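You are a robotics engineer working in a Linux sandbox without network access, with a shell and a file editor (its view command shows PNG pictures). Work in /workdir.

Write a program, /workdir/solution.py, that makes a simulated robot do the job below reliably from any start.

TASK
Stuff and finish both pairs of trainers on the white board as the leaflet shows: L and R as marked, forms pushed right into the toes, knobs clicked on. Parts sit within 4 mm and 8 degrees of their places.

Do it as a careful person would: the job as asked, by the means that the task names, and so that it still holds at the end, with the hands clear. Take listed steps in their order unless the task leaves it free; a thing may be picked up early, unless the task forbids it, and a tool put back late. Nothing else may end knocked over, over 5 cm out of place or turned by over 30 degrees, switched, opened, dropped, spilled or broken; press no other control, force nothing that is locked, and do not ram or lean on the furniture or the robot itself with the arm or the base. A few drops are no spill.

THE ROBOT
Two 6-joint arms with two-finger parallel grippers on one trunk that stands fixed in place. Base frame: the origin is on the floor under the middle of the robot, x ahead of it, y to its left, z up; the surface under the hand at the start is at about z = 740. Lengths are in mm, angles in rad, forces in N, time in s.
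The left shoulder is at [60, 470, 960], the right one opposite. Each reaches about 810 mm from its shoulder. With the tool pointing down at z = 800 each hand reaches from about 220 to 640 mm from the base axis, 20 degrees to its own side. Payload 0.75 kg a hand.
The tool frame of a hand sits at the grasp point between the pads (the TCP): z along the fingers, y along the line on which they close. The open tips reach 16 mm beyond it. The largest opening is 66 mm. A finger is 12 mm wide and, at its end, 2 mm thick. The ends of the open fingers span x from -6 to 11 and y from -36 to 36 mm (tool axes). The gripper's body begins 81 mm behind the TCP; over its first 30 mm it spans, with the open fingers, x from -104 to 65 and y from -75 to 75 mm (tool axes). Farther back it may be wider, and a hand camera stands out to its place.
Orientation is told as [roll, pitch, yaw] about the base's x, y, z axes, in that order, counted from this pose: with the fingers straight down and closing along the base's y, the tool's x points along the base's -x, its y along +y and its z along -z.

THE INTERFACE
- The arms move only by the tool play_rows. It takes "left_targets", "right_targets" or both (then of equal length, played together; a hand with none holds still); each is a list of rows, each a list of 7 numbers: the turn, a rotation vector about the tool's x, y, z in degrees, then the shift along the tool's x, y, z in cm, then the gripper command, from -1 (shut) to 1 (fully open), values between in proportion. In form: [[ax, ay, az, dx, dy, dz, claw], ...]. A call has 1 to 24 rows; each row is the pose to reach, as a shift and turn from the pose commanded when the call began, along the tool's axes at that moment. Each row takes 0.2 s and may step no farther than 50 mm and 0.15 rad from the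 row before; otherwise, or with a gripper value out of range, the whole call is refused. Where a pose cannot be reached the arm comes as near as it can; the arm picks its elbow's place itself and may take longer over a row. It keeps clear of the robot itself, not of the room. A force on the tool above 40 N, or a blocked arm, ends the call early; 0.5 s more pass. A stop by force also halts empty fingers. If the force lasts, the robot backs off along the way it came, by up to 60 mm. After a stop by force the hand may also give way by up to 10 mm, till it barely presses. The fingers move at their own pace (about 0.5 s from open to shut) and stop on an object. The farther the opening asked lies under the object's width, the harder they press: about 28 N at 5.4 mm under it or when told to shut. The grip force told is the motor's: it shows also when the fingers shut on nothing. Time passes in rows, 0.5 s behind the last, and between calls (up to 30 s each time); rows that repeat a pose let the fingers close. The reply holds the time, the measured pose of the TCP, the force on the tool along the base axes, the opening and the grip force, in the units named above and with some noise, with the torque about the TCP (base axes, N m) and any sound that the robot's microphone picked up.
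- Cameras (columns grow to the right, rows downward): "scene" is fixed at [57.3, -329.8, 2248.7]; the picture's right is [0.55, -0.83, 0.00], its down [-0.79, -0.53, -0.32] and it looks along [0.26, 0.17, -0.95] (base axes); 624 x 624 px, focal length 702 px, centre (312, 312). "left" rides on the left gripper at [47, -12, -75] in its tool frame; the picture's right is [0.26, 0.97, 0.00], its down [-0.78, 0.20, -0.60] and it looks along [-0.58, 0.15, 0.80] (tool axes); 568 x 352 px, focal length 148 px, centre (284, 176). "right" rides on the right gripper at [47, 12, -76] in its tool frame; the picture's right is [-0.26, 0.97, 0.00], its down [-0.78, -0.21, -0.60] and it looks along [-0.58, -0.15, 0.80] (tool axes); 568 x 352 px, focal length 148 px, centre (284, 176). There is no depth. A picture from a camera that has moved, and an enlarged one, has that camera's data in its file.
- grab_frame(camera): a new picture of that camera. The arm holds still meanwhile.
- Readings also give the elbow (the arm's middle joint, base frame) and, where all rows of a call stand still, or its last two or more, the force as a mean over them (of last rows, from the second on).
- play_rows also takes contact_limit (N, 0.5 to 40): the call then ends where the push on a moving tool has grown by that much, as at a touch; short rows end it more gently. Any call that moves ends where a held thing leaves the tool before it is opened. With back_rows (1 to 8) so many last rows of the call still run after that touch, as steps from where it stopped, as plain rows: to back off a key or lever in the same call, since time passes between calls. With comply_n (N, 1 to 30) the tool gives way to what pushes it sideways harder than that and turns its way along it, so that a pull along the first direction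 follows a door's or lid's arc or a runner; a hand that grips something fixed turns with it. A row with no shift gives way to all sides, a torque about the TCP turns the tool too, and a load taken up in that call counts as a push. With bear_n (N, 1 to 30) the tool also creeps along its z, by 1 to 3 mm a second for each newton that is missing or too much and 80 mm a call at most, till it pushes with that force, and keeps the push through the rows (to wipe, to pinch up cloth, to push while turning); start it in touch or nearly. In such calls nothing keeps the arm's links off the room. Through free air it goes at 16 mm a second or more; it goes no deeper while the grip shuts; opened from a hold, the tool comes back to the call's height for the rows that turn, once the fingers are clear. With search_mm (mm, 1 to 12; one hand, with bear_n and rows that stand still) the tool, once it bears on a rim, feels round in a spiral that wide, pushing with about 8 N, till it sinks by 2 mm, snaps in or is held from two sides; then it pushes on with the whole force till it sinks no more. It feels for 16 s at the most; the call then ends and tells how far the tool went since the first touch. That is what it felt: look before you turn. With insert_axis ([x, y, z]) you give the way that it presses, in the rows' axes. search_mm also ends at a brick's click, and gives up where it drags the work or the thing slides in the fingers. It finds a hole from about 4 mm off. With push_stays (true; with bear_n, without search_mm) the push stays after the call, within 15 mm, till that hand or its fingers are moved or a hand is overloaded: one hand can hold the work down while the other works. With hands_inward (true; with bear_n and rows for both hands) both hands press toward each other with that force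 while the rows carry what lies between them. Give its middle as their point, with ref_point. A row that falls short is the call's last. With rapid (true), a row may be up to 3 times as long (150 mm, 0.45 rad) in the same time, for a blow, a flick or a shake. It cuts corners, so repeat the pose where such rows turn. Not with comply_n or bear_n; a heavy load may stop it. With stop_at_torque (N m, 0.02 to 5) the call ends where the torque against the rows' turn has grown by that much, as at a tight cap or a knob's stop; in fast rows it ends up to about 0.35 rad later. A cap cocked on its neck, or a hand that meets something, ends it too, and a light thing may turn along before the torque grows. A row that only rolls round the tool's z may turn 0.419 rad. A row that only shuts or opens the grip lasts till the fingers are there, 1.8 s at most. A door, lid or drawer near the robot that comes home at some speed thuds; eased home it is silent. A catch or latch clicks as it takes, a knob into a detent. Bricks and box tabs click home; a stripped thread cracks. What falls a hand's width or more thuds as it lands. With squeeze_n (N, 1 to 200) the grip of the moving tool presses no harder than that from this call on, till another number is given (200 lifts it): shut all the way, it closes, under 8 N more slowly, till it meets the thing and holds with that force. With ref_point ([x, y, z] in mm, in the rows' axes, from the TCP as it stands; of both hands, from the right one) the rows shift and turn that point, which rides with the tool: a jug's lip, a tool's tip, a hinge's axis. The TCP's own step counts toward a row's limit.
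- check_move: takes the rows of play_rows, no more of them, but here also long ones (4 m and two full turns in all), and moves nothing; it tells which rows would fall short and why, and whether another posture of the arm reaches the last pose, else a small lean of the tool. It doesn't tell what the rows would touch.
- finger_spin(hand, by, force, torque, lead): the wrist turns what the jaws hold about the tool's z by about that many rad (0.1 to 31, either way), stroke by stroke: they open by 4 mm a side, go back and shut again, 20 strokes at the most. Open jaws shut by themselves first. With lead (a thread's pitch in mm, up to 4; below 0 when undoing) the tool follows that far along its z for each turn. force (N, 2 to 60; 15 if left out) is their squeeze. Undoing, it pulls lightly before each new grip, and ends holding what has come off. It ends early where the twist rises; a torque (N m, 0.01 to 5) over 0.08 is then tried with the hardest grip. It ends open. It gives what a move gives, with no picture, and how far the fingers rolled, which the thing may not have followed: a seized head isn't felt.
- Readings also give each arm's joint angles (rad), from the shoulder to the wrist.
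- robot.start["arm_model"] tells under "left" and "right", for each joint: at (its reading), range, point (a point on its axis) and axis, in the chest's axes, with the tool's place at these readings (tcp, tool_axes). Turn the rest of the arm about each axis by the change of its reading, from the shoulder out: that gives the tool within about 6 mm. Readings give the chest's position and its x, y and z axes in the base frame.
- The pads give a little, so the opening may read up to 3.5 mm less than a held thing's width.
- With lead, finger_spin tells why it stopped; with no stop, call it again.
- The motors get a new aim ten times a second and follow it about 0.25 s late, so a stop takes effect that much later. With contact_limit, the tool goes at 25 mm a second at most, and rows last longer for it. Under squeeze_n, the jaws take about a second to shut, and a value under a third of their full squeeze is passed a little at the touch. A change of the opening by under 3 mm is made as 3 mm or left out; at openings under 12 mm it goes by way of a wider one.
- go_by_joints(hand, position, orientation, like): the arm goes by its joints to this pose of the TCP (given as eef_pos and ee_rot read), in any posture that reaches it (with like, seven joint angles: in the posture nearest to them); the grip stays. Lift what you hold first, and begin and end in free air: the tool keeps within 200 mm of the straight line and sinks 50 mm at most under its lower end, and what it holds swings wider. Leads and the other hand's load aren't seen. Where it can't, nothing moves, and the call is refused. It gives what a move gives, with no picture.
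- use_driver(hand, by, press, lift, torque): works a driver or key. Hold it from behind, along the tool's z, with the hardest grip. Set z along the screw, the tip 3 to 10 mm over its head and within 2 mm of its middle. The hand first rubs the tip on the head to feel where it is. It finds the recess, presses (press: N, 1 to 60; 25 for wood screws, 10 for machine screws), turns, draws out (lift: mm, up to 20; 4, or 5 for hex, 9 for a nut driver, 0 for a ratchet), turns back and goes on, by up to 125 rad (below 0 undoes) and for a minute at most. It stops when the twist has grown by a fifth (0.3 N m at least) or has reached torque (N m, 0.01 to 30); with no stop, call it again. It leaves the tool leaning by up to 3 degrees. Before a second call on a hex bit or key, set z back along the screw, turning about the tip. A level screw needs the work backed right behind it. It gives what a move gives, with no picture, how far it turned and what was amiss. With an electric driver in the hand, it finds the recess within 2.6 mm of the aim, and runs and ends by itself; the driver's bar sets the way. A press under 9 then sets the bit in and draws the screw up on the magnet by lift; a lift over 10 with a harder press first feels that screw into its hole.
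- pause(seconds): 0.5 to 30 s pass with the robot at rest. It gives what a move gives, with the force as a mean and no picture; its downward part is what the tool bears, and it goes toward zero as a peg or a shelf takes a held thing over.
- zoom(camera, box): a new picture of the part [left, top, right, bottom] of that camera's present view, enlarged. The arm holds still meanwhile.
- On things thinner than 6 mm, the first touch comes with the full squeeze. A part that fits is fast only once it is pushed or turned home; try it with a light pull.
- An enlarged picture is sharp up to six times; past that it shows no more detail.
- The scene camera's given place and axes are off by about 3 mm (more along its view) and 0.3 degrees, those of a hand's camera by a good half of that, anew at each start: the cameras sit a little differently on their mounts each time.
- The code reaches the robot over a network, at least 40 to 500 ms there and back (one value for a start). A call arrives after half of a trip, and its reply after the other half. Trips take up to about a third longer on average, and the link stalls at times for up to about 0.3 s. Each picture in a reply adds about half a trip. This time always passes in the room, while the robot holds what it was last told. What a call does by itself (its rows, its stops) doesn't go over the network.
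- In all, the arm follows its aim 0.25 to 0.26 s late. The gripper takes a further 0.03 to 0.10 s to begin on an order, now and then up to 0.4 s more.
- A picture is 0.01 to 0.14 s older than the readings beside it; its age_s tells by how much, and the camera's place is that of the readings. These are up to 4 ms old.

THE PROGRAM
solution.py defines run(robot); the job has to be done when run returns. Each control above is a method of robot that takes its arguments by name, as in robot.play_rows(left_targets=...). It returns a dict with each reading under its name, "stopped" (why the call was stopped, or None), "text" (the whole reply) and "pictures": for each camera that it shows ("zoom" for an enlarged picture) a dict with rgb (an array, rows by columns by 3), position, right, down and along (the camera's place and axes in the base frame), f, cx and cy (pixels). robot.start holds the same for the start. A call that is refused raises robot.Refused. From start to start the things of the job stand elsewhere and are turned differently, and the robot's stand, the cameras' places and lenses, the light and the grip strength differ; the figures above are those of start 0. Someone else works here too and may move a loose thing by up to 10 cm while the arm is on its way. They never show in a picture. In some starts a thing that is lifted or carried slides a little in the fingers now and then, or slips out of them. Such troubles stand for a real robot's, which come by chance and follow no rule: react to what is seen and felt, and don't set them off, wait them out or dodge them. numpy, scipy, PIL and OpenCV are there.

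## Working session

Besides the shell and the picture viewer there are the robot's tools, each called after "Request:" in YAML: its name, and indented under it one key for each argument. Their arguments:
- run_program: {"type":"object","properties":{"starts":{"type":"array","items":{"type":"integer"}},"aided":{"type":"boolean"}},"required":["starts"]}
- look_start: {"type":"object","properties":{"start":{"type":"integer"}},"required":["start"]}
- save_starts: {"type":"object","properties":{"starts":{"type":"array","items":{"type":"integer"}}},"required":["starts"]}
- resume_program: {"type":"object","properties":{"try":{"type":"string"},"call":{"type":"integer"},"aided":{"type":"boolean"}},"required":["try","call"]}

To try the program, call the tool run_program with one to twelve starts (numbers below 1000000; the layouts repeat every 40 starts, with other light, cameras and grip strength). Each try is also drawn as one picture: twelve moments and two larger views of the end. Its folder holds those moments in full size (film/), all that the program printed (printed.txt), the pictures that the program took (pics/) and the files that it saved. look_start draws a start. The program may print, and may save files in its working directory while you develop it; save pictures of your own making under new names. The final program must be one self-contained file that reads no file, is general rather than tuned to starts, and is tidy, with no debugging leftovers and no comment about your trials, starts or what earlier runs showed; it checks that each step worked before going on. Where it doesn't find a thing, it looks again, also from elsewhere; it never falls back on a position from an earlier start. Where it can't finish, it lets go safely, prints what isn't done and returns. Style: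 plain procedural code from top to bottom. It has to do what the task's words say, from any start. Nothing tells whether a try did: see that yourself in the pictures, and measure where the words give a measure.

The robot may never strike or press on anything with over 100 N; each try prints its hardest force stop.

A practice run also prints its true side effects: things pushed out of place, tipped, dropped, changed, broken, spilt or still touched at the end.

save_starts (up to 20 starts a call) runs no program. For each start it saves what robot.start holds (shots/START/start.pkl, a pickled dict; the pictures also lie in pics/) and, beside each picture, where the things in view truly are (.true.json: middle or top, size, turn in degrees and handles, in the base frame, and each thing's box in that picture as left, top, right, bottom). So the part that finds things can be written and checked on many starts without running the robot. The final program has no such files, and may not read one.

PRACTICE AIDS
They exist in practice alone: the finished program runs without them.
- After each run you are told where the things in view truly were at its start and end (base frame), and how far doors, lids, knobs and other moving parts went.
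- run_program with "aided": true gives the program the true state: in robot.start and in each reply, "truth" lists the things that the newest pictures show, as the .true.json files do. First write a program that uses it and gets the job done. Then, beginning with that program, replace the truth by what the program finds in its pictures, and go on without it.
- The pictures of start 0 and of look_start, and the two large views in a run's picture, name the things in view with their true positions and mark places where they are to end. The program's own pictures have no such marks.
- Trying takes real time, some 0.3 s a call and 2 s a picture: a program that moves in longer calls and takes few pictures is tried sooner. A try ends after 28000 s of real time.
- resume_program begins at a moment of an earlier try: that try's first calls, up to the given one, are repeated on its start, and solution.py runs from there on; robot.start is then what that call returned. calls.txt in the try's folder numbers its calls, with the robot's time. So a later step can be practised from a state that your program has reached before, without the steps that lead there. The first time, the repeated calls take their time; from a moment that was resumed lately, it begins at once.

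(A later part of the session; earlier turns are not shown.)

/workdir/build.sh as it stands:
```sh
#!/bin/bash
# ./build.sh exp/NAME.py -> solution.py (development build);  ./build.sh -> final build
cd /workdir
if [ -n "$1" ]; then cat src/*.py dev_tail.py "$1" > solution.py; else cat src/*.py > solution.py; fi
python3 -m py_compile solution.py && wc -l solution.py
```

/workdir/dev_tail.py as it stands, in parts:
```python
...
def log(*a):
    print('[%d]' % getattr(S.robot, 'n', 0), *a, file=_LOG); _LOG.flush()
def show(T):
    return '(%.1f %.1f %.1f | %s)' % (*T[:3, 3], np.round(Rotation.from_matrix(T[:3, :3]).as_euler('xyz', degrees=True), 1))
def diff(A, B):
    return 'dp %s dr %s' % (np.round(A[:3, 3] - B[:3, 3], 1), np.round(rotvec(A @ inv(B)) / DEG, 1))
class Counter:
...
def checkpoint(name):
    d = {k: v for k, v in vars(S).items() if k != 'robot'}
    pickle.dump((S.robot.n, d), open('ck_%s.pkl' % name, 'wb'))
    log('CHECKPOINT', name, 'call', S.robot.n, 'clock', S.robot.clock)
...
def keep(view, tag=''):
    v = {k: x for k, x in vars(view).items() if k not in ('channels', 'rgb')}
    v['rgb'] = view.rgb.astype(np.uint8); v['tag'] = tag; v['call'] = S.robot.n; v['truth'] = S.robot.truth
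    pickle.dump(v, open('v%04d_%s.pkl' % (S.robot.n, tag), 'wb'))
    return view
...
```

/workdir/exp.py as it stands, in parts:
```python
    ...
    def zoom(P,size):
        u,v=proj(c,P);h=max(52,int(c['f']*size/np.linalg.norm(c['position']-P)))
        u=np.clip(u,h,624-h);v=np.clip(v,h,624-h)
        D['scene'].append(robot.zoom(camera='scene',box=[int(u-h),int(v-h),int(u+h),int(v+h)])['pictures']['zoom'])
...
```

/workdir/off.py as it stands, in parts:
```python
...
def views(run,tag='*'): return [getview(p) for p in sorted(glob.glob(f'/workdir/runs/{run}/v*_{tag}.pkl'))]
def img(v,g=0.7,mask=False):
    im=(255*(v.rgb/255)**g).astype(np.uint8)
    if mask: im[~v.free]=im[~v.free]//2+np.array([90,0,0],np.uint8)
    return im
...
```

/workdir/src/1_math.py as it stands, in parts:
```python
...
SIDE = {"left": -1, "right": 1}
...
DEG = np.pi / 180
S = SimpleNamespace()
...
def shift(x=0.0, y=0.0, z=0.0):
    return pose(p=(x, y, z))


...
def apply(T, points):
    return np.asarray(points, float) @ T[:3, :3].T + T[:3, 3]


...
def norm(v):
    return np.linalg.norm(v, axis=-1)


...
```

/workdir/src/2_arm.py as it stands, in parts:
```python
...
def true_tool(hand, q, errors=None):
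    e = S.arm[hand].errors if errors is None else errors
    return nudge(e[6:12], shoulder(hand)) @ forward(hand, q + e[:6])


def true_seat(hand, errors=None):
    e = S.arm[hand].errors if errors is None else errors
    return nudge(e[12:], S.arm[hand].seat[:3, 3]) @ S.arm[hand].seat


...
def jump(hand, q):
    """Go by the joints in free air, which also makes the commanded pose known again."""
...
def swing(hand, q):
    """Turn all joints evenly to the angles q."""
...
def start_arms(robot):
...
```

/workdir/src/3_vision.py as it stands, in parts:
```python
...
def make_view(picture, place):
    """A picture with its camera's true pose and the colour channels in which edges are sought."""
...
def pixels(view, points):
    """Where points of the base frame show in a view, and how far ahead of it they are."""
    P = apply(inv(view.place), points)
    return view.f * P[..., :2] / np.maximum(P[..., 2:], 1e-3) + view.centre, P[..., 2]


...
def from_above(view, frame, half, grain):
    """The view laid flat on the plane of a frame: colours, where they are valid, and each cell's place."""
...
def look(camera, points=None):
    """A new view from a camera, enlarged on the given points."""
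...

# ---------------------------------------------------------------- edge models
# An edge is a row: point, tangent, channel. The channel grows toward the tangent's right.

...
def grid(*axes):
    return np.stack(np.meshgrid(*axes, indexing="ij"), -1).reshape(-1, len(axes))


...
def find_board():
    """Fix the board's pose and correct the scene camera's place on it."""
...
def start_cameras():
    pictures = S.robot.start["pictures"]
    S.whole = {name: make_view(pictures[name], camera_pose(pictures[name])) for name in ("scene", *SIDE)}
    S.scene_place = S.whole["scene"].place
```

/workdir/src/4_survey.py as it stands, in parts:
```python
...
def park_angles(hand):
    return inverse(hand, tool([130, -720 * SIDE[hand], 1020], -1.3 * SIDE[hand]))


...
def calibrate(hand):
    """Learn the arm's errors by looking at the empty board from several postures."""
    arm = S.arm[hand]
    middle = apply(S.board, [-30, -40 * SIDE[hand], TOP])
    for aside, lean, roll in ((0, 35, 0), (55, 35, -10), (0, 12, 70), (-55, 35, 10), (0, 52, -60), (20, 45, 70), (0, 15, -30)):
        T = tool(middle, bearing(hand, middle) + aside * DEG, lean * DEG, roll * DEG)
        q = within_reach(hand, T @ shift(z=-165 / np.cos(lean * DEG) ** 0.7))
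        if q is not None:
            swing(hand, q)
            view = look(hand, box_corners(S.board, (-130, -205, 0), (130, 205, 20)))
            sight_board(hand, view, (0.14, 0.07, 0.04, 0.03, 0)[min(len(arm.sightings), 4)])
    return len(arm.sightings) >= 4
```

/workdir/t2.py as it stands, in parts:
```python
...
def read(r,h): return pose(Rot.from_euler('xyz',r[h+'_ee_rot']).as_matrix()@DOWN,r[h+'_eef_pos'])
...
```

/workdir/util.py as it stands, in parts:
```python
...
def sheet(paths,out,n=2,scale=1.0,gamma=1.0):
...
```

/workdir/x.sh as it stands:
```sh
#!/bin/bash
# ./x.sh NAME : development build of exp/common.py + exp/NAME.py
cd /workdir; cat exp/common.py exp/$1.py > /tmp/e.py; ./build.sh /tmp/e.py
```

View /workdir/w/a.png

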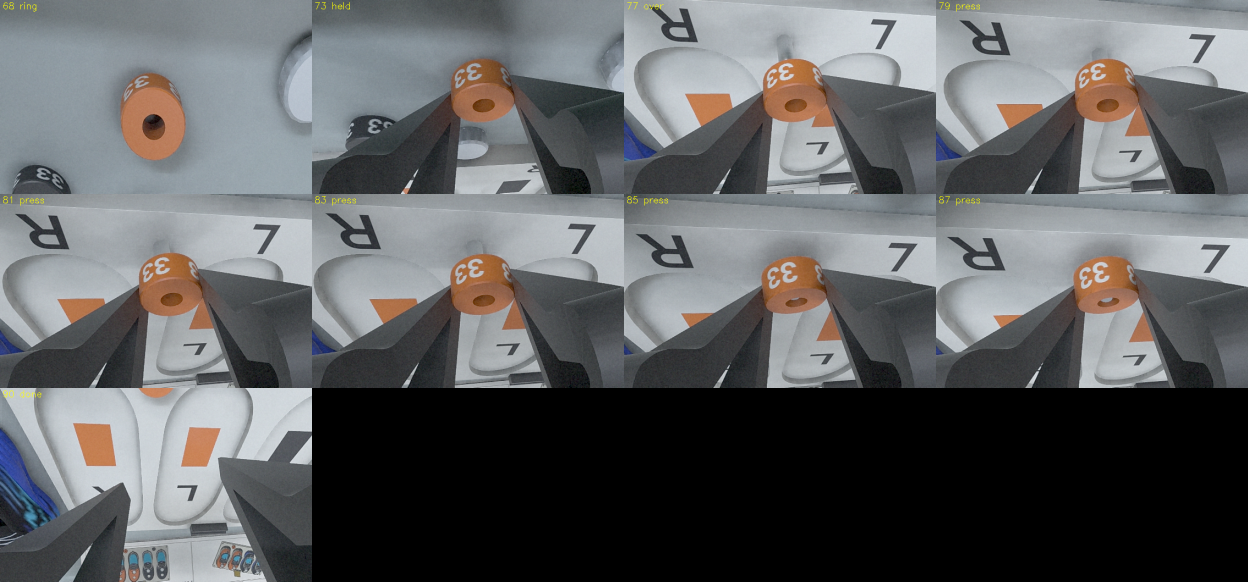

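```bash
cd /workdir
python3 - <<'EOF'
exec(open('/workdir/off.py').read())
V=views('033_start0'); W=views('009_start0')
print([(v.call,v.tag) for v in V],[(v.call,v.tag) for v in W])
sel=[V[0],V[1],V[3],V[4],V[-1],W[0],W[1],W[3],W[4]]
util.sheet([img(v,.7)[:352,:568] for v in sel],'/workdir/w/a.png',3,.8)
EOF
```

```text
[(66, 'knob'), (70, 'above'), (75, 'held'), (77, 'lift'), (80, 'over'), (82, 'press'), (84, 'press'), (86, 'press'), (88, 'press'), (90, 'press'), (92, 'press'), (94, 'press'), (96, 'press'), (98, 'press'), (100, 'press'), (104, 'done')] [(43, 'above'), (47, 'held'), (49, 'lift'), (56, 'over'), (57, 'over'), (59, 'down'), (62, 'done'), (64, 'done')]
```

View /workdir/w/a.png

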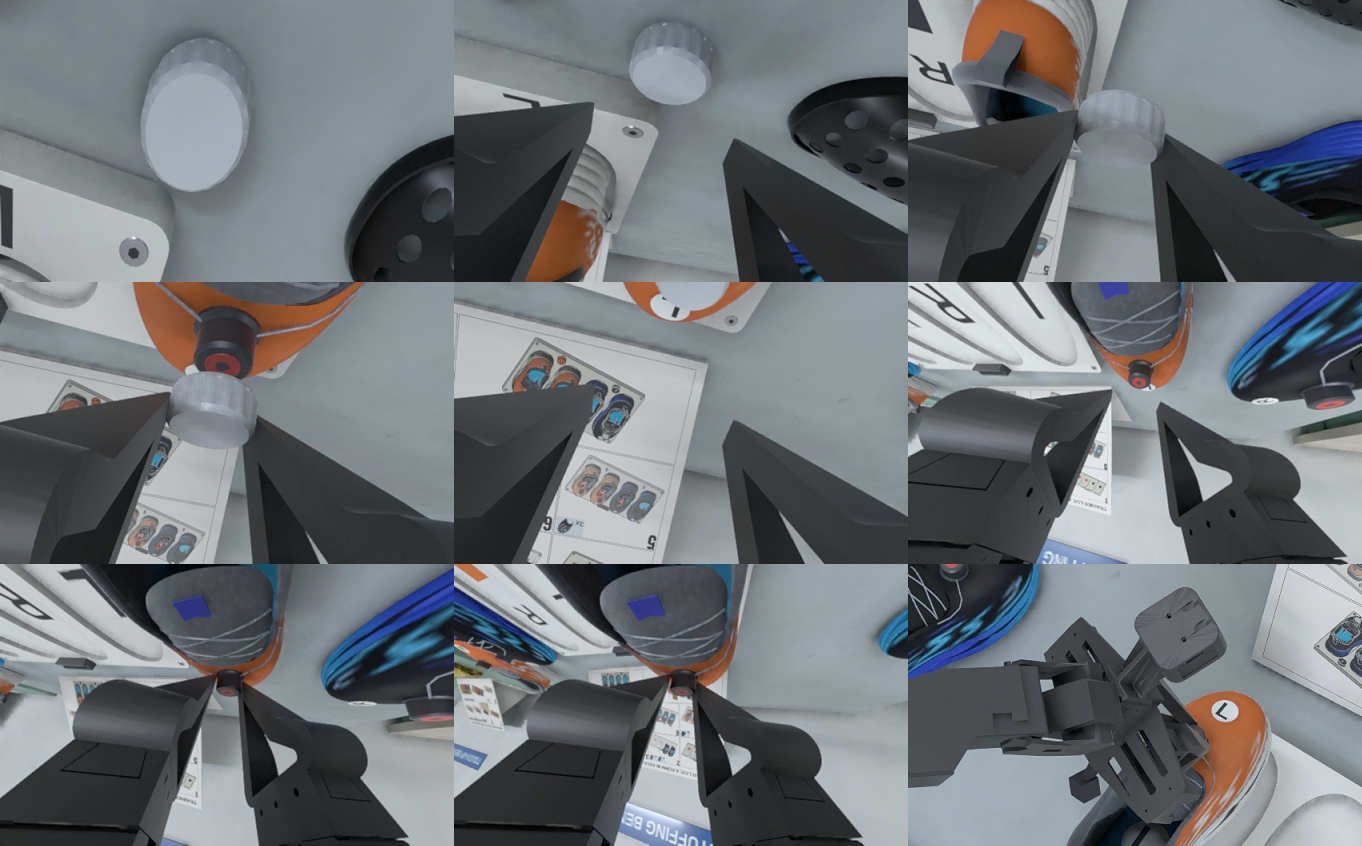

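```bash
cd /workdir && python3 - <<'EOF'
s=open('src/3_vision.py').read()
s=s.replace('''# ---------------------------------------------------------------- edge models
''','''def look_over_table():
    """One fine view of the table, pieced together from enlarged pictures of the scene camera."""
    whole = S.whole["scene"]
    whole.place, tile = S.scene_place, whole.size // 3
    uv = pixels(whole, apply(S.board, grid(np.arange(-260, 300, 20), np.arange(-680, 681, 20), (0, 90))))[0]
    rgb = np.zeros((*3 * whole.size[::-1], 3), np.uint8)
    for cell in grid(range(3), range(3)):
        if (uv // tile == cell).all(1).sum() > 10:
            picture = S.robot.zoom(camera="scene", box=np.r_[cell * tile, cell * tile + tile].tolist())["pictures"]["zoom"]
            left, top = cell * whole.size
            rgb[top:top + whole.size[1], left:left + whole.size[0]] = picture["rgb"]
    view = make_view(dict(rgb=rgb, f=picture["f"], cx=picture["cx"] + left, cy=picture["cy"] + top), whole.place)
    view.free = rgb.any(2)
    return view


# ---------------------------------------------------------------- edge models
''')
open('src/3_vision.py','w').write(s)
s=open('src/4_survey.py').read()
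s=s.replace("(0, 52, -60), (20, 45, 70)","(-35, 45, -50), (30, 45, 70)")
open('src/4_survey.py','w').write(s)
EOF
cat > exp/e24.py <<'EOF'
def experiment(robot):
    start_arms(Counter(robot)); start_cameras()
    for h in SIDE: jump(h, park_angles(h))
    log('board', find_board(), show(S.board))
    look('scene'); truth = S.robot.truth
    v = look_over_table(); S.robot.truth = truth; v.board = S.board; keep(v, 'table'); log(v.f / S.whole['scene'].f, v.centre)
    global sight_board
    sb = sight_board
    def sight_board(h, v, span):
        ok = sb(h, v, span)
        log(h, ok, diff(S.arm[h].sightings[-1][1], v.place) if ok else '', S.arm[h].q, S.arm[h].lost)
        return ok
    for h in SIDE:
        log(h, calibrate(h)); e = S.arm[h].errors
        log(e[:6] / DEG, e[6:9] / DEG, e[9:12], e[12:15] / DEG, e[15:])
        log('RES', h, np.array([norm((true_tool(h, q) @ true_seat(h))[:3, 3] - seen[:3, 3]) for q, seen, w in S.arm[h].sightings]))
        swing(h, park_angles(h))
    checkpoint('cal')
EOF
./x.sh e24
```

```text
741 solution.py
```

Request:
run_program:
  starts: [1,2,3,5,6,9,10,13,14,18]
  aided: true

```text
start 1: the program ran to its end; ended at 86 s after 47 calls; force stops 0; side effects: none; picture: runs/038_start1/film.png
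truly, at the start (base frame, mm): small black trainer middle [491.0, -329.0, 787.0], turned -92.0 degrees; small shoe form middle [285.0, 421.0, 756.0], turned -172.0 degrees; small black trainer middle [460.0, 386.0, 787.0], turned -85.0 degrees; small shoe form middle [289.0, 219.0, 756.0], turned 11.0 degrees; small orange trainer middle [469.0, 241.0, 787.0], turned -85.0 degrees; small shoe form middle [315.0, -292.0, 756.0], turned 7.0 degrees; small orange trainer middle [576.0, -501.0, 787.0], turned 61.0 degrees; small shoe form middle [293.0, -433.0, 756.0], turned 121.0 degrees; black size ring middle [229.0, -149.0, 747.0], turned -90.0 degrees; orange size ring middle [225.0, -286.0, 747.0], turned 106.0 degrees; yellow lot card middle [268.0, -203.0, 782.0], turned 0.0 degrees; lacing knob middle [258.0, 135.0, 746.0], turned -90.0 degrees; lacing knob middle [244.0, 63.0, 746.0], turned 14.0 degrees; lacing knob middle [271.0, -43.0, 746.0], turned 27.0 degrees; lacing knob middle [235.0, -103.0, 746.0], turned 8.0 degrees; card stand middle [268.0, -203.0, 749.0], turned 0.0 degrees
truly, at the end (base frame, mm): small black trainer middle [491.0, -329.0, 787.0], turned -92.0 degrees; small shoe form middle [285.0, 421.0, 756.0], turned -172.0 degrees; small black trainer middle [460.0, 386.0, 787.0], turned -85.0 degrees; small shoe form middle [289.0, 219.0, 756.0], turned 11.0 degrees; small orange trainer middle [469.0, 241.0, 787.0], turned -85.0 degrees; small shoe form middle [315.0, -292.0, 756.0], turned 7.0 degrees; small orange trainer middle [576.0, -501.0, 787.0], turned 61.0 degrees; small shoe form middle [293.0, -433.0, 756.0], turned 121.0 degrees; black size ring middle [229.0, -149.0, 747.0], turned -90.0 degrees; orange size ring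 middle [225.0, -286.0, 747.0], turned 106.0 degrees; yellow lot card middle [268.0, -203.0, 782.0], turned 0.0 degrees; lacing knob middle [258.0, 135.0, 746.0], turned -90.0 degrees; lacing knob middle [244.0, 63.0, 746.0], turned 14.0 degrees; lacing knob middle [271.0, -43.0, 746.0], turned 27.0 degrees; lacing knob middle [235.0, -103.0, 746.0], turned 8.0 degrees; card stand middle [268.0, -203.0, 749.0], turned 0.0 degrees
truly, parts that move: small black left trainer tongue turns from -40 (shut) to 75 (open) degrees: 0 at the start, 0 to 0 on the way, 0 at the end; small orange left trainer tongue turns from -40 (shut) to 75 (open) degrees: 0 at the start, 0 to 0 on the way, 0 at the end

start 2: the program ran to its end; ended at 84 s after 47 calls; force stops 0; side effects: none; picture: runs/038_start2/film.png
truly, at the start (base frame, mm): small black trainer middle [509.0, -208.0, 787.0], turned -92.0 degrees; small shoe form middle [492.0, 503.0, 756.0], turned 122.0 degrees; small black trainer middle [622.0, 539.0, 787.0], turned -8.0 degrees; small shoe form middle [324.0, 370.0, 756.0], turned 177.0 degrees; small orange trainer middle [488.0, 319.0, 787.0], turned -90.0 degrees; small shoe form middle [337.0, -174.0, 756.0], turned 6.0 degrees; small orange trainer middle [562.0, -351.0, 787.0], turned -102.0 degrees; small shoe form middle [347.0, -405.0, 756.0], turned 152.0 degrees; black size ring middle [359.0, -266.0, 747.0], turned -38.0 degrees; orange size ring middle [313.0, -316.0, 747.0], turned 179.0 degrees; yellow lot card middle [323.0, -18.0, 782.0], turned 14.0 degrees; lacing knob middle [334.0, 132.0, 746.0], turned -63.0 degrees; lacing knob middle [318.0, 261.0, 746.0], turned -125.0 degrees; lacing knob middle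 [282.0, 179.0, 746.0], turned -114.0 degrees; lacing knob middle [276.0, 72.0, 746.0], turned -84.0 degrees; small black left trainer tongue middle [511.0, -208.0, 805.0], turned to 0.0 degrees (shut -40.0, open 75.0)
truly, at the end (base frame, mm): small black trainer middle [509.0, -208.0, 787.0], turned -92.0 degrees; small shoe form middle [492.0, 503.0, 756.0], turned 122.0 degrees; small black trainer middle [622.0, 539.0, 787.0], turned -8.0 degrees; small shoe form middle [324.0, 370.0, 756.0], turned 177.0 degrees; small orange trainer middle [488.0, 319.0, 787.0], turned -90.0 degrees; small shoe form middle [337.0, -174.0, 756.0], turned 6.0 degrees; small orange trainer middle [562.0, -351.0, 787.0], turned -102.0 degrees; small shoe form middle [347.0, -405.0, 756.0], turned 152.0 degrees; black size ring middle [359.0, -266.0, 747.0], turned -38.0 degrees; orange size ring middle [313.0, -316.0, 747.0], turned 179.0 degrees; yellow lot card middle [323.0, -18.0, 782.0], turned 14.0 degrees; lacing knob middle [334.0, 132.0, 746.0], turned -63.0 degrees; lacing knob middle [318.0, 261.0, 746.0], turned -125.0 degrees; lacing knob middle [282.0, 179.0, 746.0], turned -114.0 degrees; lacing knob middle [276.0, 72.0, 746.0], turned -84.0 degrees
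truly, parts that move: small black left trainer tongue turns from -40 (shut) to 75 (open) degrees: 0 at the start, 0 to 0 on the way, 0 at the end; small orange left trainer tongue turns from -40 (shut) to 75 (open) degrees: 0 at the start, 0 to 0 on the way, 0 at the end

start 3: the program ran to its end; ended at 82 s after 47 calls; force stops 0; side effects: none; picture: runs/038_start3/film.png
truly, at the start (base frame, mm): small black trainer middle [591.0, -303.0, 787.0], turned -63.0 degrees; small shoe form middle [494.0, 424.0, 756.0], turned 129.0 degrees; small black trainer middle [725.0, 436.0, 787.0], turned 48.0 degrees; small shoe form middle [472.0, 287.0, 756.0], turned -153.0 degrees; small orange trainer middle [657.0, 233.0, 787.0], turned 79.0 degrees; small shoe form middle [407.0, -296.0, 756.0], turned 19.0 degrees; small orange trainer middle [675.0, -515.0, 787.0], turned 101.0 degrees; small shoe form middle [410.0, -450.0, 756.0], turned 4.0 degrees; black size ring middle [423.0, -135.0, 747.0], turned -43.0 degrees; orange size ring middle [386.0, -80.0, 747.0], turned -86.0 degrees; yellow lot card middle [413.0, -195.0, 782.0], turned -5.0 degrees; lacing knob middle [422.0, 150.0, 746.0], turned -76.0 degrees; lacing knob middle [440.0, 64.0, 746.0], turned -53.0 degrees; lacing knob middle [379.0, 20.0, 746.0], turned 79.0 degrees; lacing knob middle [431.0, -21.0, 746.0], turned -30.0 degrees; small black left trainer tongue middle [592.0, -302.0, 805.0], turned to 0.0 degrees (shut -40.0, open 75.0)
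truly, at the end (base frame, mm): small black trainer middle [591.0, -303.0, 787.0], turned -63.0 degrees; small shoe form middle [494.0, 424.0, 756.0], turned 129.0 degrees; small black trainer middle [725.0, 436.0, 787.0], turned 48.0 degrees; small shoe form middle [472.0, 287.0, 756.0], turned -153.0 degrees; small orange trainer middle [657.0, 233.0, 787.0], turned 79.0 degrees; small shoe form middle [407.0, -296.0, 756.0], turned 19.0 degrees; small orange trainer middle [675.0, -515.0, 787.0], turned 101.0 degrees; small shoe form middle [410.0, -450.0, 756.0], turned 4.0 degrees; black size ring middle [423.0, -135.0, 747.0], turned -43.0 degrees; orange size ring middle [386.0, -80.0, 747.0], turned -86.0 degrees; yellow lot card middle [413.0, -195.0, 782.0], turned -5.0 degrees; lacing knob middle [422.0, 150.0, 746.0], turned -76.0 degrees; lacing knob middle [440.0, 64.0, 746.0], turned -53.0 degrees; lacing knob middle [379.0, 20.0, 746.0], turned 79.0 degrees; lacing knob middle [431.0, -21.0, 746.0], turned -30.0 degrees
truly, parts that move: small black left trainer tongue turns from -40 (shut) to 75 (open) degrees: 0 at the start, 0 to 0 on the way, 0 at the end; small orange left trainer tongue turns from -40 (shut) to 75 (open) degrees: 0 at the start, 0 to 0 on the way, 0 at the end

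start 5: the program ran to its end; ended at 100 s after 48 calls; force stops 0; side effects: none; picture: runs/038_start5/film.png
truly, at the start (base frame, mm): small black trainer middle [595.0, -205.0, 787.0], turned -94.0 degrees; small shoe form middle [388.0, 520.0, 756.0], turned 73.0 degrees; small black trainer middle [555.0, 537.0, 787.0], turned -160.0 degrees; small shoe form middle [351.0, 362.0, 756.0], turned -8.0 degrees; small orange trainer middle [598.0, 357.0, 787.0], turned -88.0 degrees; small shoe form middle [390.0, -206.0, 756.0], turned 9.0 degrees; small orange trainer middle [526.0, -325.0, 787.0], turned -88.0 degrees; small shoe form middle [401.0, -468.0, 756.0], turned 161.0 degrees; black size ring middle [310.0, -232.0, 747.0], turned 147.0 degrees; orange size ring middle [366.0, 19.0, 747.0], turned -58.0 degrees; yellow lot card middle [351.0, -101.0, 782.0], turned 5.0 degrees; lacing knob middle [376.0, 238.0, 746.0], turned 94.0 degrees; lacing knob middle [337.0, 184.0, 746.0], turned -103.0 degrees; lacing knob middle [335.0, 135.0, 746.0], turned -5.0 degrees; lacing knob middle [395.0, 102.0, 746.0], turned 97.0 degrees; card stand middle [351.0, -101.0, 749.0], turned 5.0 degrees
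truly, at the end (base frame, mm): small black trainer middle [595.0, -205.0, 787.0], turned -94.0 degrees; small shoe form middle [388.0, 520.0, 756.0], turned 73.0 degrees; small black trainer middle [555.0, 537.0, 787.0], turned -160.0 degrees; small shoe form middle [351.0, 362.0, 756.0], turned -8.0 degrees; small orange trainer middle [598.0, 357.0, 787.0], turned -88.0 degrees; small shoe form middle [390.0, -206.0, 756.0], turned 9.0 degrees; small orange trainer middle [526.0, -325.0, 787.0], turned -88.0 degrees; small shoe form middle [401.0, -468.0, 756.0], turned 161.0 degrees; black size ring middle [310.0, -232.0, 747.0], turned 147.0 degrees; orange size ring middle [366.0, 19.0, 747.0], turned -58.0 degrees; yellow lot card middle [351.0, -101.0, 782.0], turned 5.0 degrees; lacing knob middle [376.0, 238.0, 746.0], turned 94.0 degrees; lacing knob middle [337.0, 184.0, 746.0], turned -103.0 degrees; lacing knob middle [335.0, 135.0, 746.0], turned -5.0 degrees; lacing knob middle [395.0, 102.0, 746.0], turned 97.0 degrees
truly, parts that move: small orange left trainer tongue turns from -40 (shut) to 75 (open) degrees: 0 at the start, 0 to 0 on the way, 0 at the end; small black left trainer tongue turns from -40 (shut) to 75 (open) degrees: 0 at the start, 0 to 0 on the way, 0 at the end

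start 6: the program ran to its end; ended at 80 s after 46 calls; force stops 0; side effects: none; picture: runs/038_start6/film.png
truly, at the start (base frame, mm): small black trainer middle [584.0, -252.0, 787.0], turned -90.0 degrees; small shoe form middle [455.0, 475.0, 756.0], turned -19.0 degrees; small black trainer middle [639.0, 444.0, 787.0], turned -107.0 degrees; small shoe form middle [420.0, 271.0, 756.0], turned 177.0 degrees; small orange trainer middle [586.0, 282.0, 787.0], turned -93.0 degrees; small shoe form middle [409.0, -289.0, 756.0], turned 1.0 degrees; small orange trainer middle [609.0, -479.0, 787.0], turned -120.0 degrees; small shoe form middle [422.0, -424.0, 756.0], turned -20.0 degrees; black size ring middle [398.0, -86.0, 747.0], turned 142.0 degrees; orange size ring middle [433.0, -30.0, 747.0], turned -113.0 degrees; yellow lot card middle [401.0, -145.0, 782.0], turned 0.0 degrees; lacing knob middle [412.0, 177.0, 746.0], turned -155.0 degrees; lacing knob middle [402.0, 128.0, 746.0], turned -93.0 degrees; lacing knob middle [429.0, 73.0, 746.0], turned -141.0 degrees; lacing knob middle [404.0, 23.0, 746.0], turned -97.0 degrees; card stand middle [401.0, -145.0, 749.0], turned 0.0 degrees
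truly, at the end (base frame, mm): small black trainer middle [584.0, -252.0, 787.0], turned -90.0 degrees; small shoe form middle [455.0, 475.0, 756.0], turned -19.0 degrees; small black trainer middle [639.0, 444.0, 787.0], turned -107.0 degrees; small shoe form middle [420.0, 271.0, 756.0], turned 177.0 degrees; small orange trainer middle [586.0, 282.0, 787.0], turned -93.0 degrees; small shoe form middle [409.0, -289.0, 756.0], turned 1.0 degrees; small orange trainer middle [609.0, -479.0, 787.0], turned -120.0 degrees; small shoe form middle [422.0, -424.0, 756.0], turned -20.0 degrees; black size ring middle [398.0, -86.0, 747.0], turned 142.0 degrees; orange size ring middle [433.0, -30.0, 747.0], turned -113.0 degrees; yellow lot card middle [401.0, -145.0, 782.0], turned 0.0 degrees; lacing knob middle [412.0, 177.0, 746.0], turned -155.0 degrees; lacing knob middle [402.0, 128.0, 746.0], turned -93.0 degrees; lacing knob middle [429.0, 73.0, 746.0], turned -141.0 degrees; lacing knob middle [404.0, 23.0, 746.0], turned -97.0 degrees
truly, parts that move: small orange left trainer tongue turns from -40 (shut) to 75 (open) degrees: 0 at the start, 0 to 0 on the way, 0 at the end; small black left trainer tongue turns from -40 (shut) to 75 (open) degrees: 0 at the start, 0 to 0 on the way, 0 at the end

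start 9: the program ran to its end; ended at 82 s after 46 calls; force stops 0; side effects: none; picture: runs/038_start9/film.png
truly, at the start (base frame, mm): small black trainer middle [491.0, -357.0, 787.0], turned 80.0 degrees; small shoe form middle [369.0, 351.0, 756.0], turned 157.0 degrees; small black trainer middle [560.0, 343.0, 787.0], turned 108.0 degrees; small shoe form middle [338.0, 193.0, 756.0], turned -168.0 degrees; small orange trainer middle [534.0, 177.0, 787.0], turned -98.0 degrees; small shoe form middle [314.0, -373.0, 756.0], turned 5.0 degrees; small orange trainer middle [489.0, -556.0, 787.0], turned 180.0 degrees; small shoe form middle [349.0, -532.0, 756.0], turned 82.0 degrees; black size ring middle [339.0, -186.0, 747.0], turned -42.0 degrees; orange size ring middle [283.0, -181.0, 747.0], turned -95.0 degrees; yellow lot card middle [298.0, -252.0, 782.0], turned 0.0 degrees; lacing knob middle [322.0, 91.0, 746.0], turned 58.0 degrees; lacing knob middle [286.0, 38.0, 746.0], turned 100.0 degrees; lacing knob middle [344.0, 7.0, 746.0], turned -3.0 degrees; lacing knob middle [336.0, -72.0, 746.0], turned -59.0 degrees; small black left trainer tongue middle [489.0, -357.0, 805.0], turned to 0.0 degrees (shut -40.0, open 75.0)
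truly, at the end (base frame, mm): small black trainer middle [491.0, -357.0, 787.0], turned 80.0 degrees; small shoe form middle [369.0, 351.0, 756.0], turned 157.0 degrees; small black trainer middle [560.0, 343.0, 787.0], turned 108.0 degrees; small shoe form middle [338.0, 193.0, 756.0], turned -168.0 degrees; small orange trainer middle [534.0, 177.0, 787.0], turned -98.0 degrees; small shoe form middle [314.0, -373.0, 756.0], turned 5.0 degrees; small orange trainer middle [489.0, -556.0, 787.0], turned 180.0 degrees; small shoe form middle [349.0, -532.0, 756.0], turned 82.0 degrees; black size ring middle [339.0, -186.0, 747.0], turned -42.0 degrees; orange size ring middle [283.0, -181.0, 747.0], turned -95.0 degrees; yellow lot card middle [298.0, -252.0, 782.0], turned 0.0 degrees; lacing knob middle [322.0, 91.0, 746.0], turned 58.0 degrees; lacing knob middle [286.0, 38.0, 746.0], turned 100.0 degrees; lacing knob middle [344.0, 7.0, 746.0], turned -3.0 degrees; lacing knob middle [336.0, -72.0, 746.0], turned -59.0 degrees; small orange right trainer tongue middle [489.0, -558.0, 805.0], turned to 0.0 degrees (shut -40.0, open 75.0)
truly, parts that move: small black left trainer tongue turns from -40 (shut) to 75 (open) degrees: 0 at the start, 0 to 0 on the way, 0 at the end; small orange right trainer tongue turns from -40 (shut) to 75 (open) degrees: 0 at the start, 0 to 0 on the way, 0 at the end; small orange left trainer tongue turns from -40 (shut) to 75 (open) degrees: 0 at the start, 0 to 0 on the way, 0 at the end

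start 10: the program ran to its end; ended at 87 s after 47 calls; force stops 0; side effects: none; picture: runs/038_start10/film.png
truly, at the start (base frame, mm): small black trainer middle [513.0, -194.0, 787.0], turned -89.0 degrees; small shoe form middle [369.0, 603.0, 756.0], turned -40.0 degrees; small black trainer middle [583.0, 594.0, 787.0], turned 62.0 degrees; small shoe form middle [329.0, 383.0, 756.0], turned 173.0 degrees; small orange trainer middle [520.0, 395.0, 787.0], turned -103.0 degrees; small shoe form middle [325.0, -134.0, 756.0], turned 22.0 degrees; small orange trainer middle [533.0, -375.0, 787.0], turned 175.0 degrees; small shoe form middle [330.0, -287.0, 756.0], turned -27.0 degrees; black size ring middle [335.0, 59.0, 747.0], turned 122.0 degrees; orange size ring middle [263.0, 281.0, 747.0], turned 103.0 degrees; yellow lot card middle [320.0, -37.0, 782.0], turned -6.0 degrees; lacing knob middle [329.0, 297.0, 746.0], turned -91.0 degrees; lacing knob middle [338.0, 237.0, 746.0], turned -109.0 degrees; lacing knob middle [320.0, 180.0, 746.0], turned 158.0 degrees; lacing knob middle [307.0, 111.0, 746.0], turned -101.0 degrees; small black left trainer tongue middle [515.0, -193.0, 805.0], turned to 0.0 degrees (shut -40.0, open 75.0)
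truly, at the end (base frame, mm): small black trainer middle [513.0, -194.0, 787.0], turned -89.0 degrees; small shoe form middle [369.0, 603.0, 756.0], turned -40.0 degrees; small black trainer middle [583.0, 594.0, 787.0], turned 62.0 degrees; small shoe form middle [329.0, 383.0, 756.0], turned 173.0 degrees; small orange trainer middle [520.0, 395.0, 787.0], turned -103.0 degrees; small shoe form middle [325.0, -134.0, 756.0], turned 22.0 degrees; small orange trainer middle [533.0, -375.0, 787.0], turned 175.0 degrees; small shoe form middle [330.0, -287.0, 756.0], turned -27.0 degrees; black size ring middle [335.0, 59.0, 747.0], turned 122.0 degrees; orange size ring middle [263.0, 281.0, 747.0], turned 103.0 degrees; yellow lot card middle [320.0, -37.0, 782.0], turned -6.0 degrees; lacing knob middle [329.0, 297.0, 746.0], turned -91.0 degrees; lacing knob middle [338.0, 237.0, 746.0], turned -109.0 degrees; lacing knob middle [320.0, 180.0, 746.0], turned 158.0 degrees; lacing knob middle [307.0, 111.0, 746.0], turned -101.0 degrees
truly, parts that move: small black left trainer tongue turns from -40 (shut) to 75 (open) degrees: 0 at the start, 0 to 0 on the way, 0 at the end; small orange left trainer tongue turns from -40 (shut) to 75 (open) degrees: 0 at the start, 0 to 0 on the way, 0 at the end

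start 13: the program ran to its end; ended at 87 s after 47 calls; force stops 0; side effects: none; picture: runs/038_start13/film.png
truly, at the start (base frame, mm): small black trainer middle [564.0, -136.0, 787.0], turned -94.0 degrees; small shoe form middle [372.0, 548.0, 756.0], turned -29.0 degrees; small black trainer middle [601.0, 597.0, 787.0], turned -126.0 degrees; small shoe form middle [365.0, 394.0, 756.0], turned -85.0 degrees; small orange trainer middle [577.0, 393.0, 787.0], turned -105.0 degrees; small shoe form middle [386.0, -168.0, 756.0], turned -3.0 degrees; small orange trainer middle [618.0, -348.0, 787.0], turned 162.0 degrees; small shoe form middle [461.0, -306.0, 756.0], turned 52.0 degrees; black size ring middle [327.0, 24.0, 747.0], turned -58.0 degrees; orange size ring middle [344.0, 90.0, 747.0], turned 43.0 degrees; yellow lot card middle [366.0, -57.0, 782.0], turned 1.0 degrees; lacing knob middle [380.0, 315.0, 746.0], turned 23.0 degrees; lacing knob middle [364.0, 234.0, 746.0], turned 50.0 degrees; lacing knob middle [392.0, 150.0, 746.0], turned 110.0 degrees; lacing knob middle [375.0, 36.0, 746.0], turned -179.0 degrees; card stand middle [366.0, -57.0, 749.0], turned 1.0 degrees
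truly, at the end (base frame, mm): small black trainer middle [564.0, -136.0, 787.0], turned -94.0 degrees; small shoe form middle [372.0, 548.0, 756.0], turned -29.0 degrees; small black trainer middle [601.0, 597.0, 787.0], turned -126.0 degrees; small shoe form middle [365.0, 394.0, 756.0], turned -85.0 degrees; small orange trainer middle [577.0, 393.0, 787.0], turned -105.0 degrees; small shoe form middle [386.0, -168.0, 756.0], turned -3.0 degrees; small orange trainer middle [618.0, -348.0, 787.0], turned 162.0 degrees; small shoe form middle [461.0, -306.0, 756.0], turned 52.0 degrees; black size ring middle [327.0, 24.0, 747.0], turned -58.0 degrees; orange size ring middle [344.0, 90.0, 747.0], turned 43.0 degrees; yellow lot card middle [366.0, -57.0, 782.0], turned 1.0 degrees; lacing knob middle [380.0, 315.0, 746.0], turned 23.0 degrees; lacing knob middle [364.0, 234.0, 746.0], turned 50.0 degrees; lacing knob middle [392.0, 150.0, 746.0], turned 110.0 degrees; lacing knob middle [375.0, 36.0, 746.0], turned -179.0 degrees
truly, parts that move: small orange left trainer tongue turns from -40 (shut) to 75 (open) degrees: 0 at the start, 0 to 0 on the way, 0 at the end; small black left trainer tongue turns from -40 (shut) to 75 (open) degrees: 0 at the start, 0 to 0 on the way, 0 at the end

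start 14: the program ran to its end; ended at 83 s after 48 calls; force stops 0; side effects: none; picture: runs/038_start14/film.png
truly, at the start (base frame, mm): small black trainer middle [598.0, -252.0, 787.0], turned -81.0 degrees; small shoe form middle [382.0, 423.0, 756.0], turned 54.0 degrees; small black trainer middle [576.0, 479.0, 787.0], turned 34.0 degrees; small shoe form middle [448.0, 284.0, 756.0], turned 161.0 degrees; small orange trainer middle [663.0, 273.0, 787.0], turned 98.0 degrees; small shoe form middle [435.0, -261.0, 756.0], turned -2.0 degrees; small orange trainer middle [618.0, -413.0, 787.0], turned -68.0 degrees; small shoe form middle [402.0, -432.0, 756.0], turned -4.0 degrees; black size ring middle [432.0, -73.0, 747.0], turned 63.0 degrees; orange size ring middle [367.0, -90.0, 747.0], turned 46.0 degrees; yellow lot card middle [418.0, -153.0, 782.0], turned 0.0 degrees; lacing knob middle [404.0, 187.0, 746.0], turned -23.0 degrees; lacing knob middle [445.0, 117.0, 746.0], turned -78.0 degrees; lacing knob middle [412.0, 67.0, 746.0], turned -154.0 degrees; lacing knob middle [404.0, -16.0, 746.0], turned -70.0 degrees; card stand middle [418.0, -153.0, 749.0], turned 0.0 degrees
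truly, at the end (base frame, mm): small black trainer middle [598.0, -252.0, 787.0], turned -81.0 degrees; small shoe form middle [382.0, 423.0, 756.0], turned 54.0 degrees; small black trainer middle [576.0, 479.0, 787.0], turned 34.0 degrees; small shoe form middle [448.0, 284.0, 756.0], turned 161.0 degrees; small orange trainer middle [663.0, 273.0, 787.0], turned 98.0 degrees; small shoe form middle [435.0, -261.0, 756.0], turned -2.0 degrees; small orange trainer middle [618.0, -413.0, 787.0], turned -68.0 degrees; small shoe form middle [402.0, -432.0, 756.0], turned -4.0 degrees; black size ring middle [432.0, -73.0, 747.0], turned 63.0 degrees; orange size ring middle [367.0, -90.0, 747.0], turned 46.0 degrees; yellow lot card middle [418.0, -153.0, 782.0], turned 0.0 degrees; lacing knob middle [404.0, 187.0, 746.0], turned -23.0 degrees; lacing knob middle [445.0, 117.0, 746.0], turned -78.0 degrees; lacing knob middle [412.0, 67.0, 746.0], turned -154.0 degrees; lacing knob middle [404.0, -16.0, 746.0], turned -70.0 degrees
truly, parts that move: small orange left trainer tongue turns from -40 (shut) to 75 (open) degrees: 0 at the start, 0 to 0 on the way, 0 at the end; small black left trainer tongue turns from -40 (shut) to 75 (open) degrees: 0 at the start, 0 to 0 on the way, 0 at the end

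start 18: the program ran to its end; ended at 87 s after 47 calls; force stops 0; side effects: none; picture: runs/038_start18/film.png
truly, at the start (base frame, mm): small black trainer middle [605.0, -330.0, 787.0], turned -85.0 degrees; small shoe form middle [409.0, 402.0, 756.0], turned -6.0 degrees; small black trainer middle [617.0, 422.0, 787.0], turned 173.0 degrees; small shoe form middle [423.0, 249.0, 756.0], turned 176.0 degrees; small orange trainer middle [587.0, 236.0, 787.0], turned -97.0 degrees; small shoe form middle [409.0, -315.0, 756.0], turned 0.0 degrees; small orange trainer middle [602.0, -488.0, 787.0], turned 73.0 degrees; small shoe form middle [406.0, -453.0, 756.0], turned 49.0 degrees; black size ring middle [378.0, -123.0, 747.0], turned -177.0 degrees; orange size ring middle [434.0, -84.0, 747.0], turned -72.0 degrees; yellow lot card middle [426.0, -186.0, 782.0], turned -3.0 degrees; lacing knob middle [424.0, 149.0, 746.0], turned -121.0 degrees; lacing knob middle [442.0, 39.0, 746.0], turned -110.0 degrees; lacing knob middle [382.0, 77.0, 746.0], turned 136.0 degrees; lacing knob middle [388.0, 16.0, 746.0], turned -34.0 degrees; small orange left trainer tongue middle [589.0, 236.0, 805.0], turned to 0.0 degrees (shut -40.0, open 75.0)
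truly, at the end (base frame, mm): small black trainer middle [605.0, -330.0, 787.0], turned -85.0 degrees; small shoe form middle [409.0, 402.0, 756.0], turned -6.0 degrees; small black trainer middle [617.0, 422.0, 787.0], turned 173.0 degrees; small shoe form middle [423.0, 249.0, 756.0], turned 176.0 degrees; small orange trainer middle [587.0, 236.0, 787.0], turned -97.0 degrees; small shoe form middle [409.0, -315.0, 756.0], turned 0.0 degrees; small orange trainer middle [602.0, -488.0, 787.0], turned 73.0 degrees; small shoe form middle [406.0, -453.0, 756.0], turned 49.0 degrees; black size ring middle [378.0, -123.0, 747.0], turned -177.0 degrees; orange size ring middle [434.0, -84.0, 747.0], turned -72.0 degrees; yellow lot card middle [426.0, -186.0, 782.0], turned -3.0 degrees; lacing knob middle [424.0, 149.0, 746.0], turned -121.0 degrees; lacing knob middle [442.0, 39.0, 746.0], turned -110.0 degrees; lacing knob middle [382.0, 77.0, 746.0], turned 136.0 degrees; lacing knob middle [388.0, 16.0, 746.0], turned -34.0 degrees
truly, parts that move: small orange left trainer tongue turns from -40 (shut) to 75 (open) degrees: 0 at the start, 0 to 0 on the way, 0 at the end; small black left trainer tongue turns from -40 (shut) to 75 (open) degrees: 0 at the start, 0 to 0 on the way, 0 at the end
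```

```bash
cd /workdir && for d in runs/038_*; do echo $d $(grep -h board $d/log.txt) $(grep -c False $d/log.txt) ; grep -h "RES\|Error" $d/log.txt; done; head -3 runs/038_start1/log.txt
```

```text
runs/038_start1 [4] board True (437.1 -38.5 740.0 | [ 0. 0. -0.2]) 14
[27] RES left [0.34 0.14 0.27 0.36 0.2  0.11 0.35]
[45] RES right [0.32 0.18 0.22 0.33 0.16 0.41 0.18]
runs/038_start10 [4] board True (483.0 119.1 740.0 | [0. 0. 0.]) 14
[28] RES left [0.55 0.32 0.5  0.35 0.32 0.7  0.04]
[45] RES right [0.2  0.07 0.2  0.33 0.2  0.26 0.1 ]
runs/038_start13 [4] board True (540.6 115.2 740.0 | [ 0. 0. -0.1]) 14
[28] RES left [0.38 0.17 0.28 0.24 0.29 0.16 0.28]
[45] RES right [0.19 0.19 0.28 0.06 0.13 0.17 0.1 ]
runs/038_start14 [4] board True (589.2 22.7 740.0 | [ 0. 0. -0.1]) 14
[28] RES left [0.2  0.14 0.17 0.27 0.09 0.16 0.28]
[46] RES right [0.22 0.23 0.27 0.34 0.16 0.16 0.1 ]
runs/038_start18 [4] board True (585.2 -41.0 740.0 | [0. 0. 0.1]) 14
[28] RES left [0.3  0.13 0.3  0.23 0.12 0.29 0.33]
[45] RES right [0.14 0.15 0.35 0.36 0.16 0.25 0.27]
runs/038_start2 [4] board True (484.7 66.9 740.0 | [ 0. 0. -0.]) 14
[28] RES left [0.39 0.22 0.22 0.29 0.12 0.35 0.15]
[45] RES right [0.21 0.25 0.33 0.23 0.11 0.22 0.17]
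runs/038_start3 [4] board True (583.9 -31.1 740.0 | [0. 0. 0.2]) 14
[28] RES left [0.16 0.18 0.19 0.23 0.26 0.19 0.26]
[45] RES right [0.28 0.22 0.25 0.26 0.19 0.19 0.18]
runs/038_start5 [4] board True (538.5 64.1 740.0 | [0. 0. 0.2]) 14
[29] RES left [0.41 0.38 0.5  0.29 0.14 0.16 0.19]
[46] RES right [0.24 0.15 0.19 0.35 0.21 0.22 0.25]
runs/038_start6 [4] board True (583.8 15.8 740.0 | [0. 0. 0.]) 14
[27] RES left [0.37 0.15 0.33 0.22 0.32 0.35 0.24]
[44] RES right [0.09 0.12 0.07 0.12 0.14 0.24 0.2 ]
runs/038_start9 [4] board True (488.0 -86.0 740.0 | [0. 0. 0.1]) 14
[27] RES left [0.31 0.27 0.3  0.34 0.1  0.22 0.12]
[45] RES right [0.33 0.41 0.21 0.2  0.08 0.07 0.39]
[4] board True (437.1 -38.5 740.0 | [ 0.   0.  -0.2])
[12] 3.0001661129568107 [935.5 935.5]
[14] left True dp [ 2.1 -3.8  1.4] dr [-1.1  1.7  2.3] [ 0.93  0.17  1.99 -0.01  0.37  0.01] False
```

```bash
cd /workdir; python3 - <<'EOF'
exec(open('/workdir/off.py').read())
ims=[]
for s in (2,5,10):
    v=views(f'038_start{s}','table')[0]
    rgb,valid,P=from_above(v,v.board@shift(20,0,0),(290,720),1.0)
    ims.append((255*(rgb/255)**.8).astype(np.uint8))
util.sheet(ims,'/workdir/w/a.png',1,.95)
EOF
```

```text
(no output)
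```

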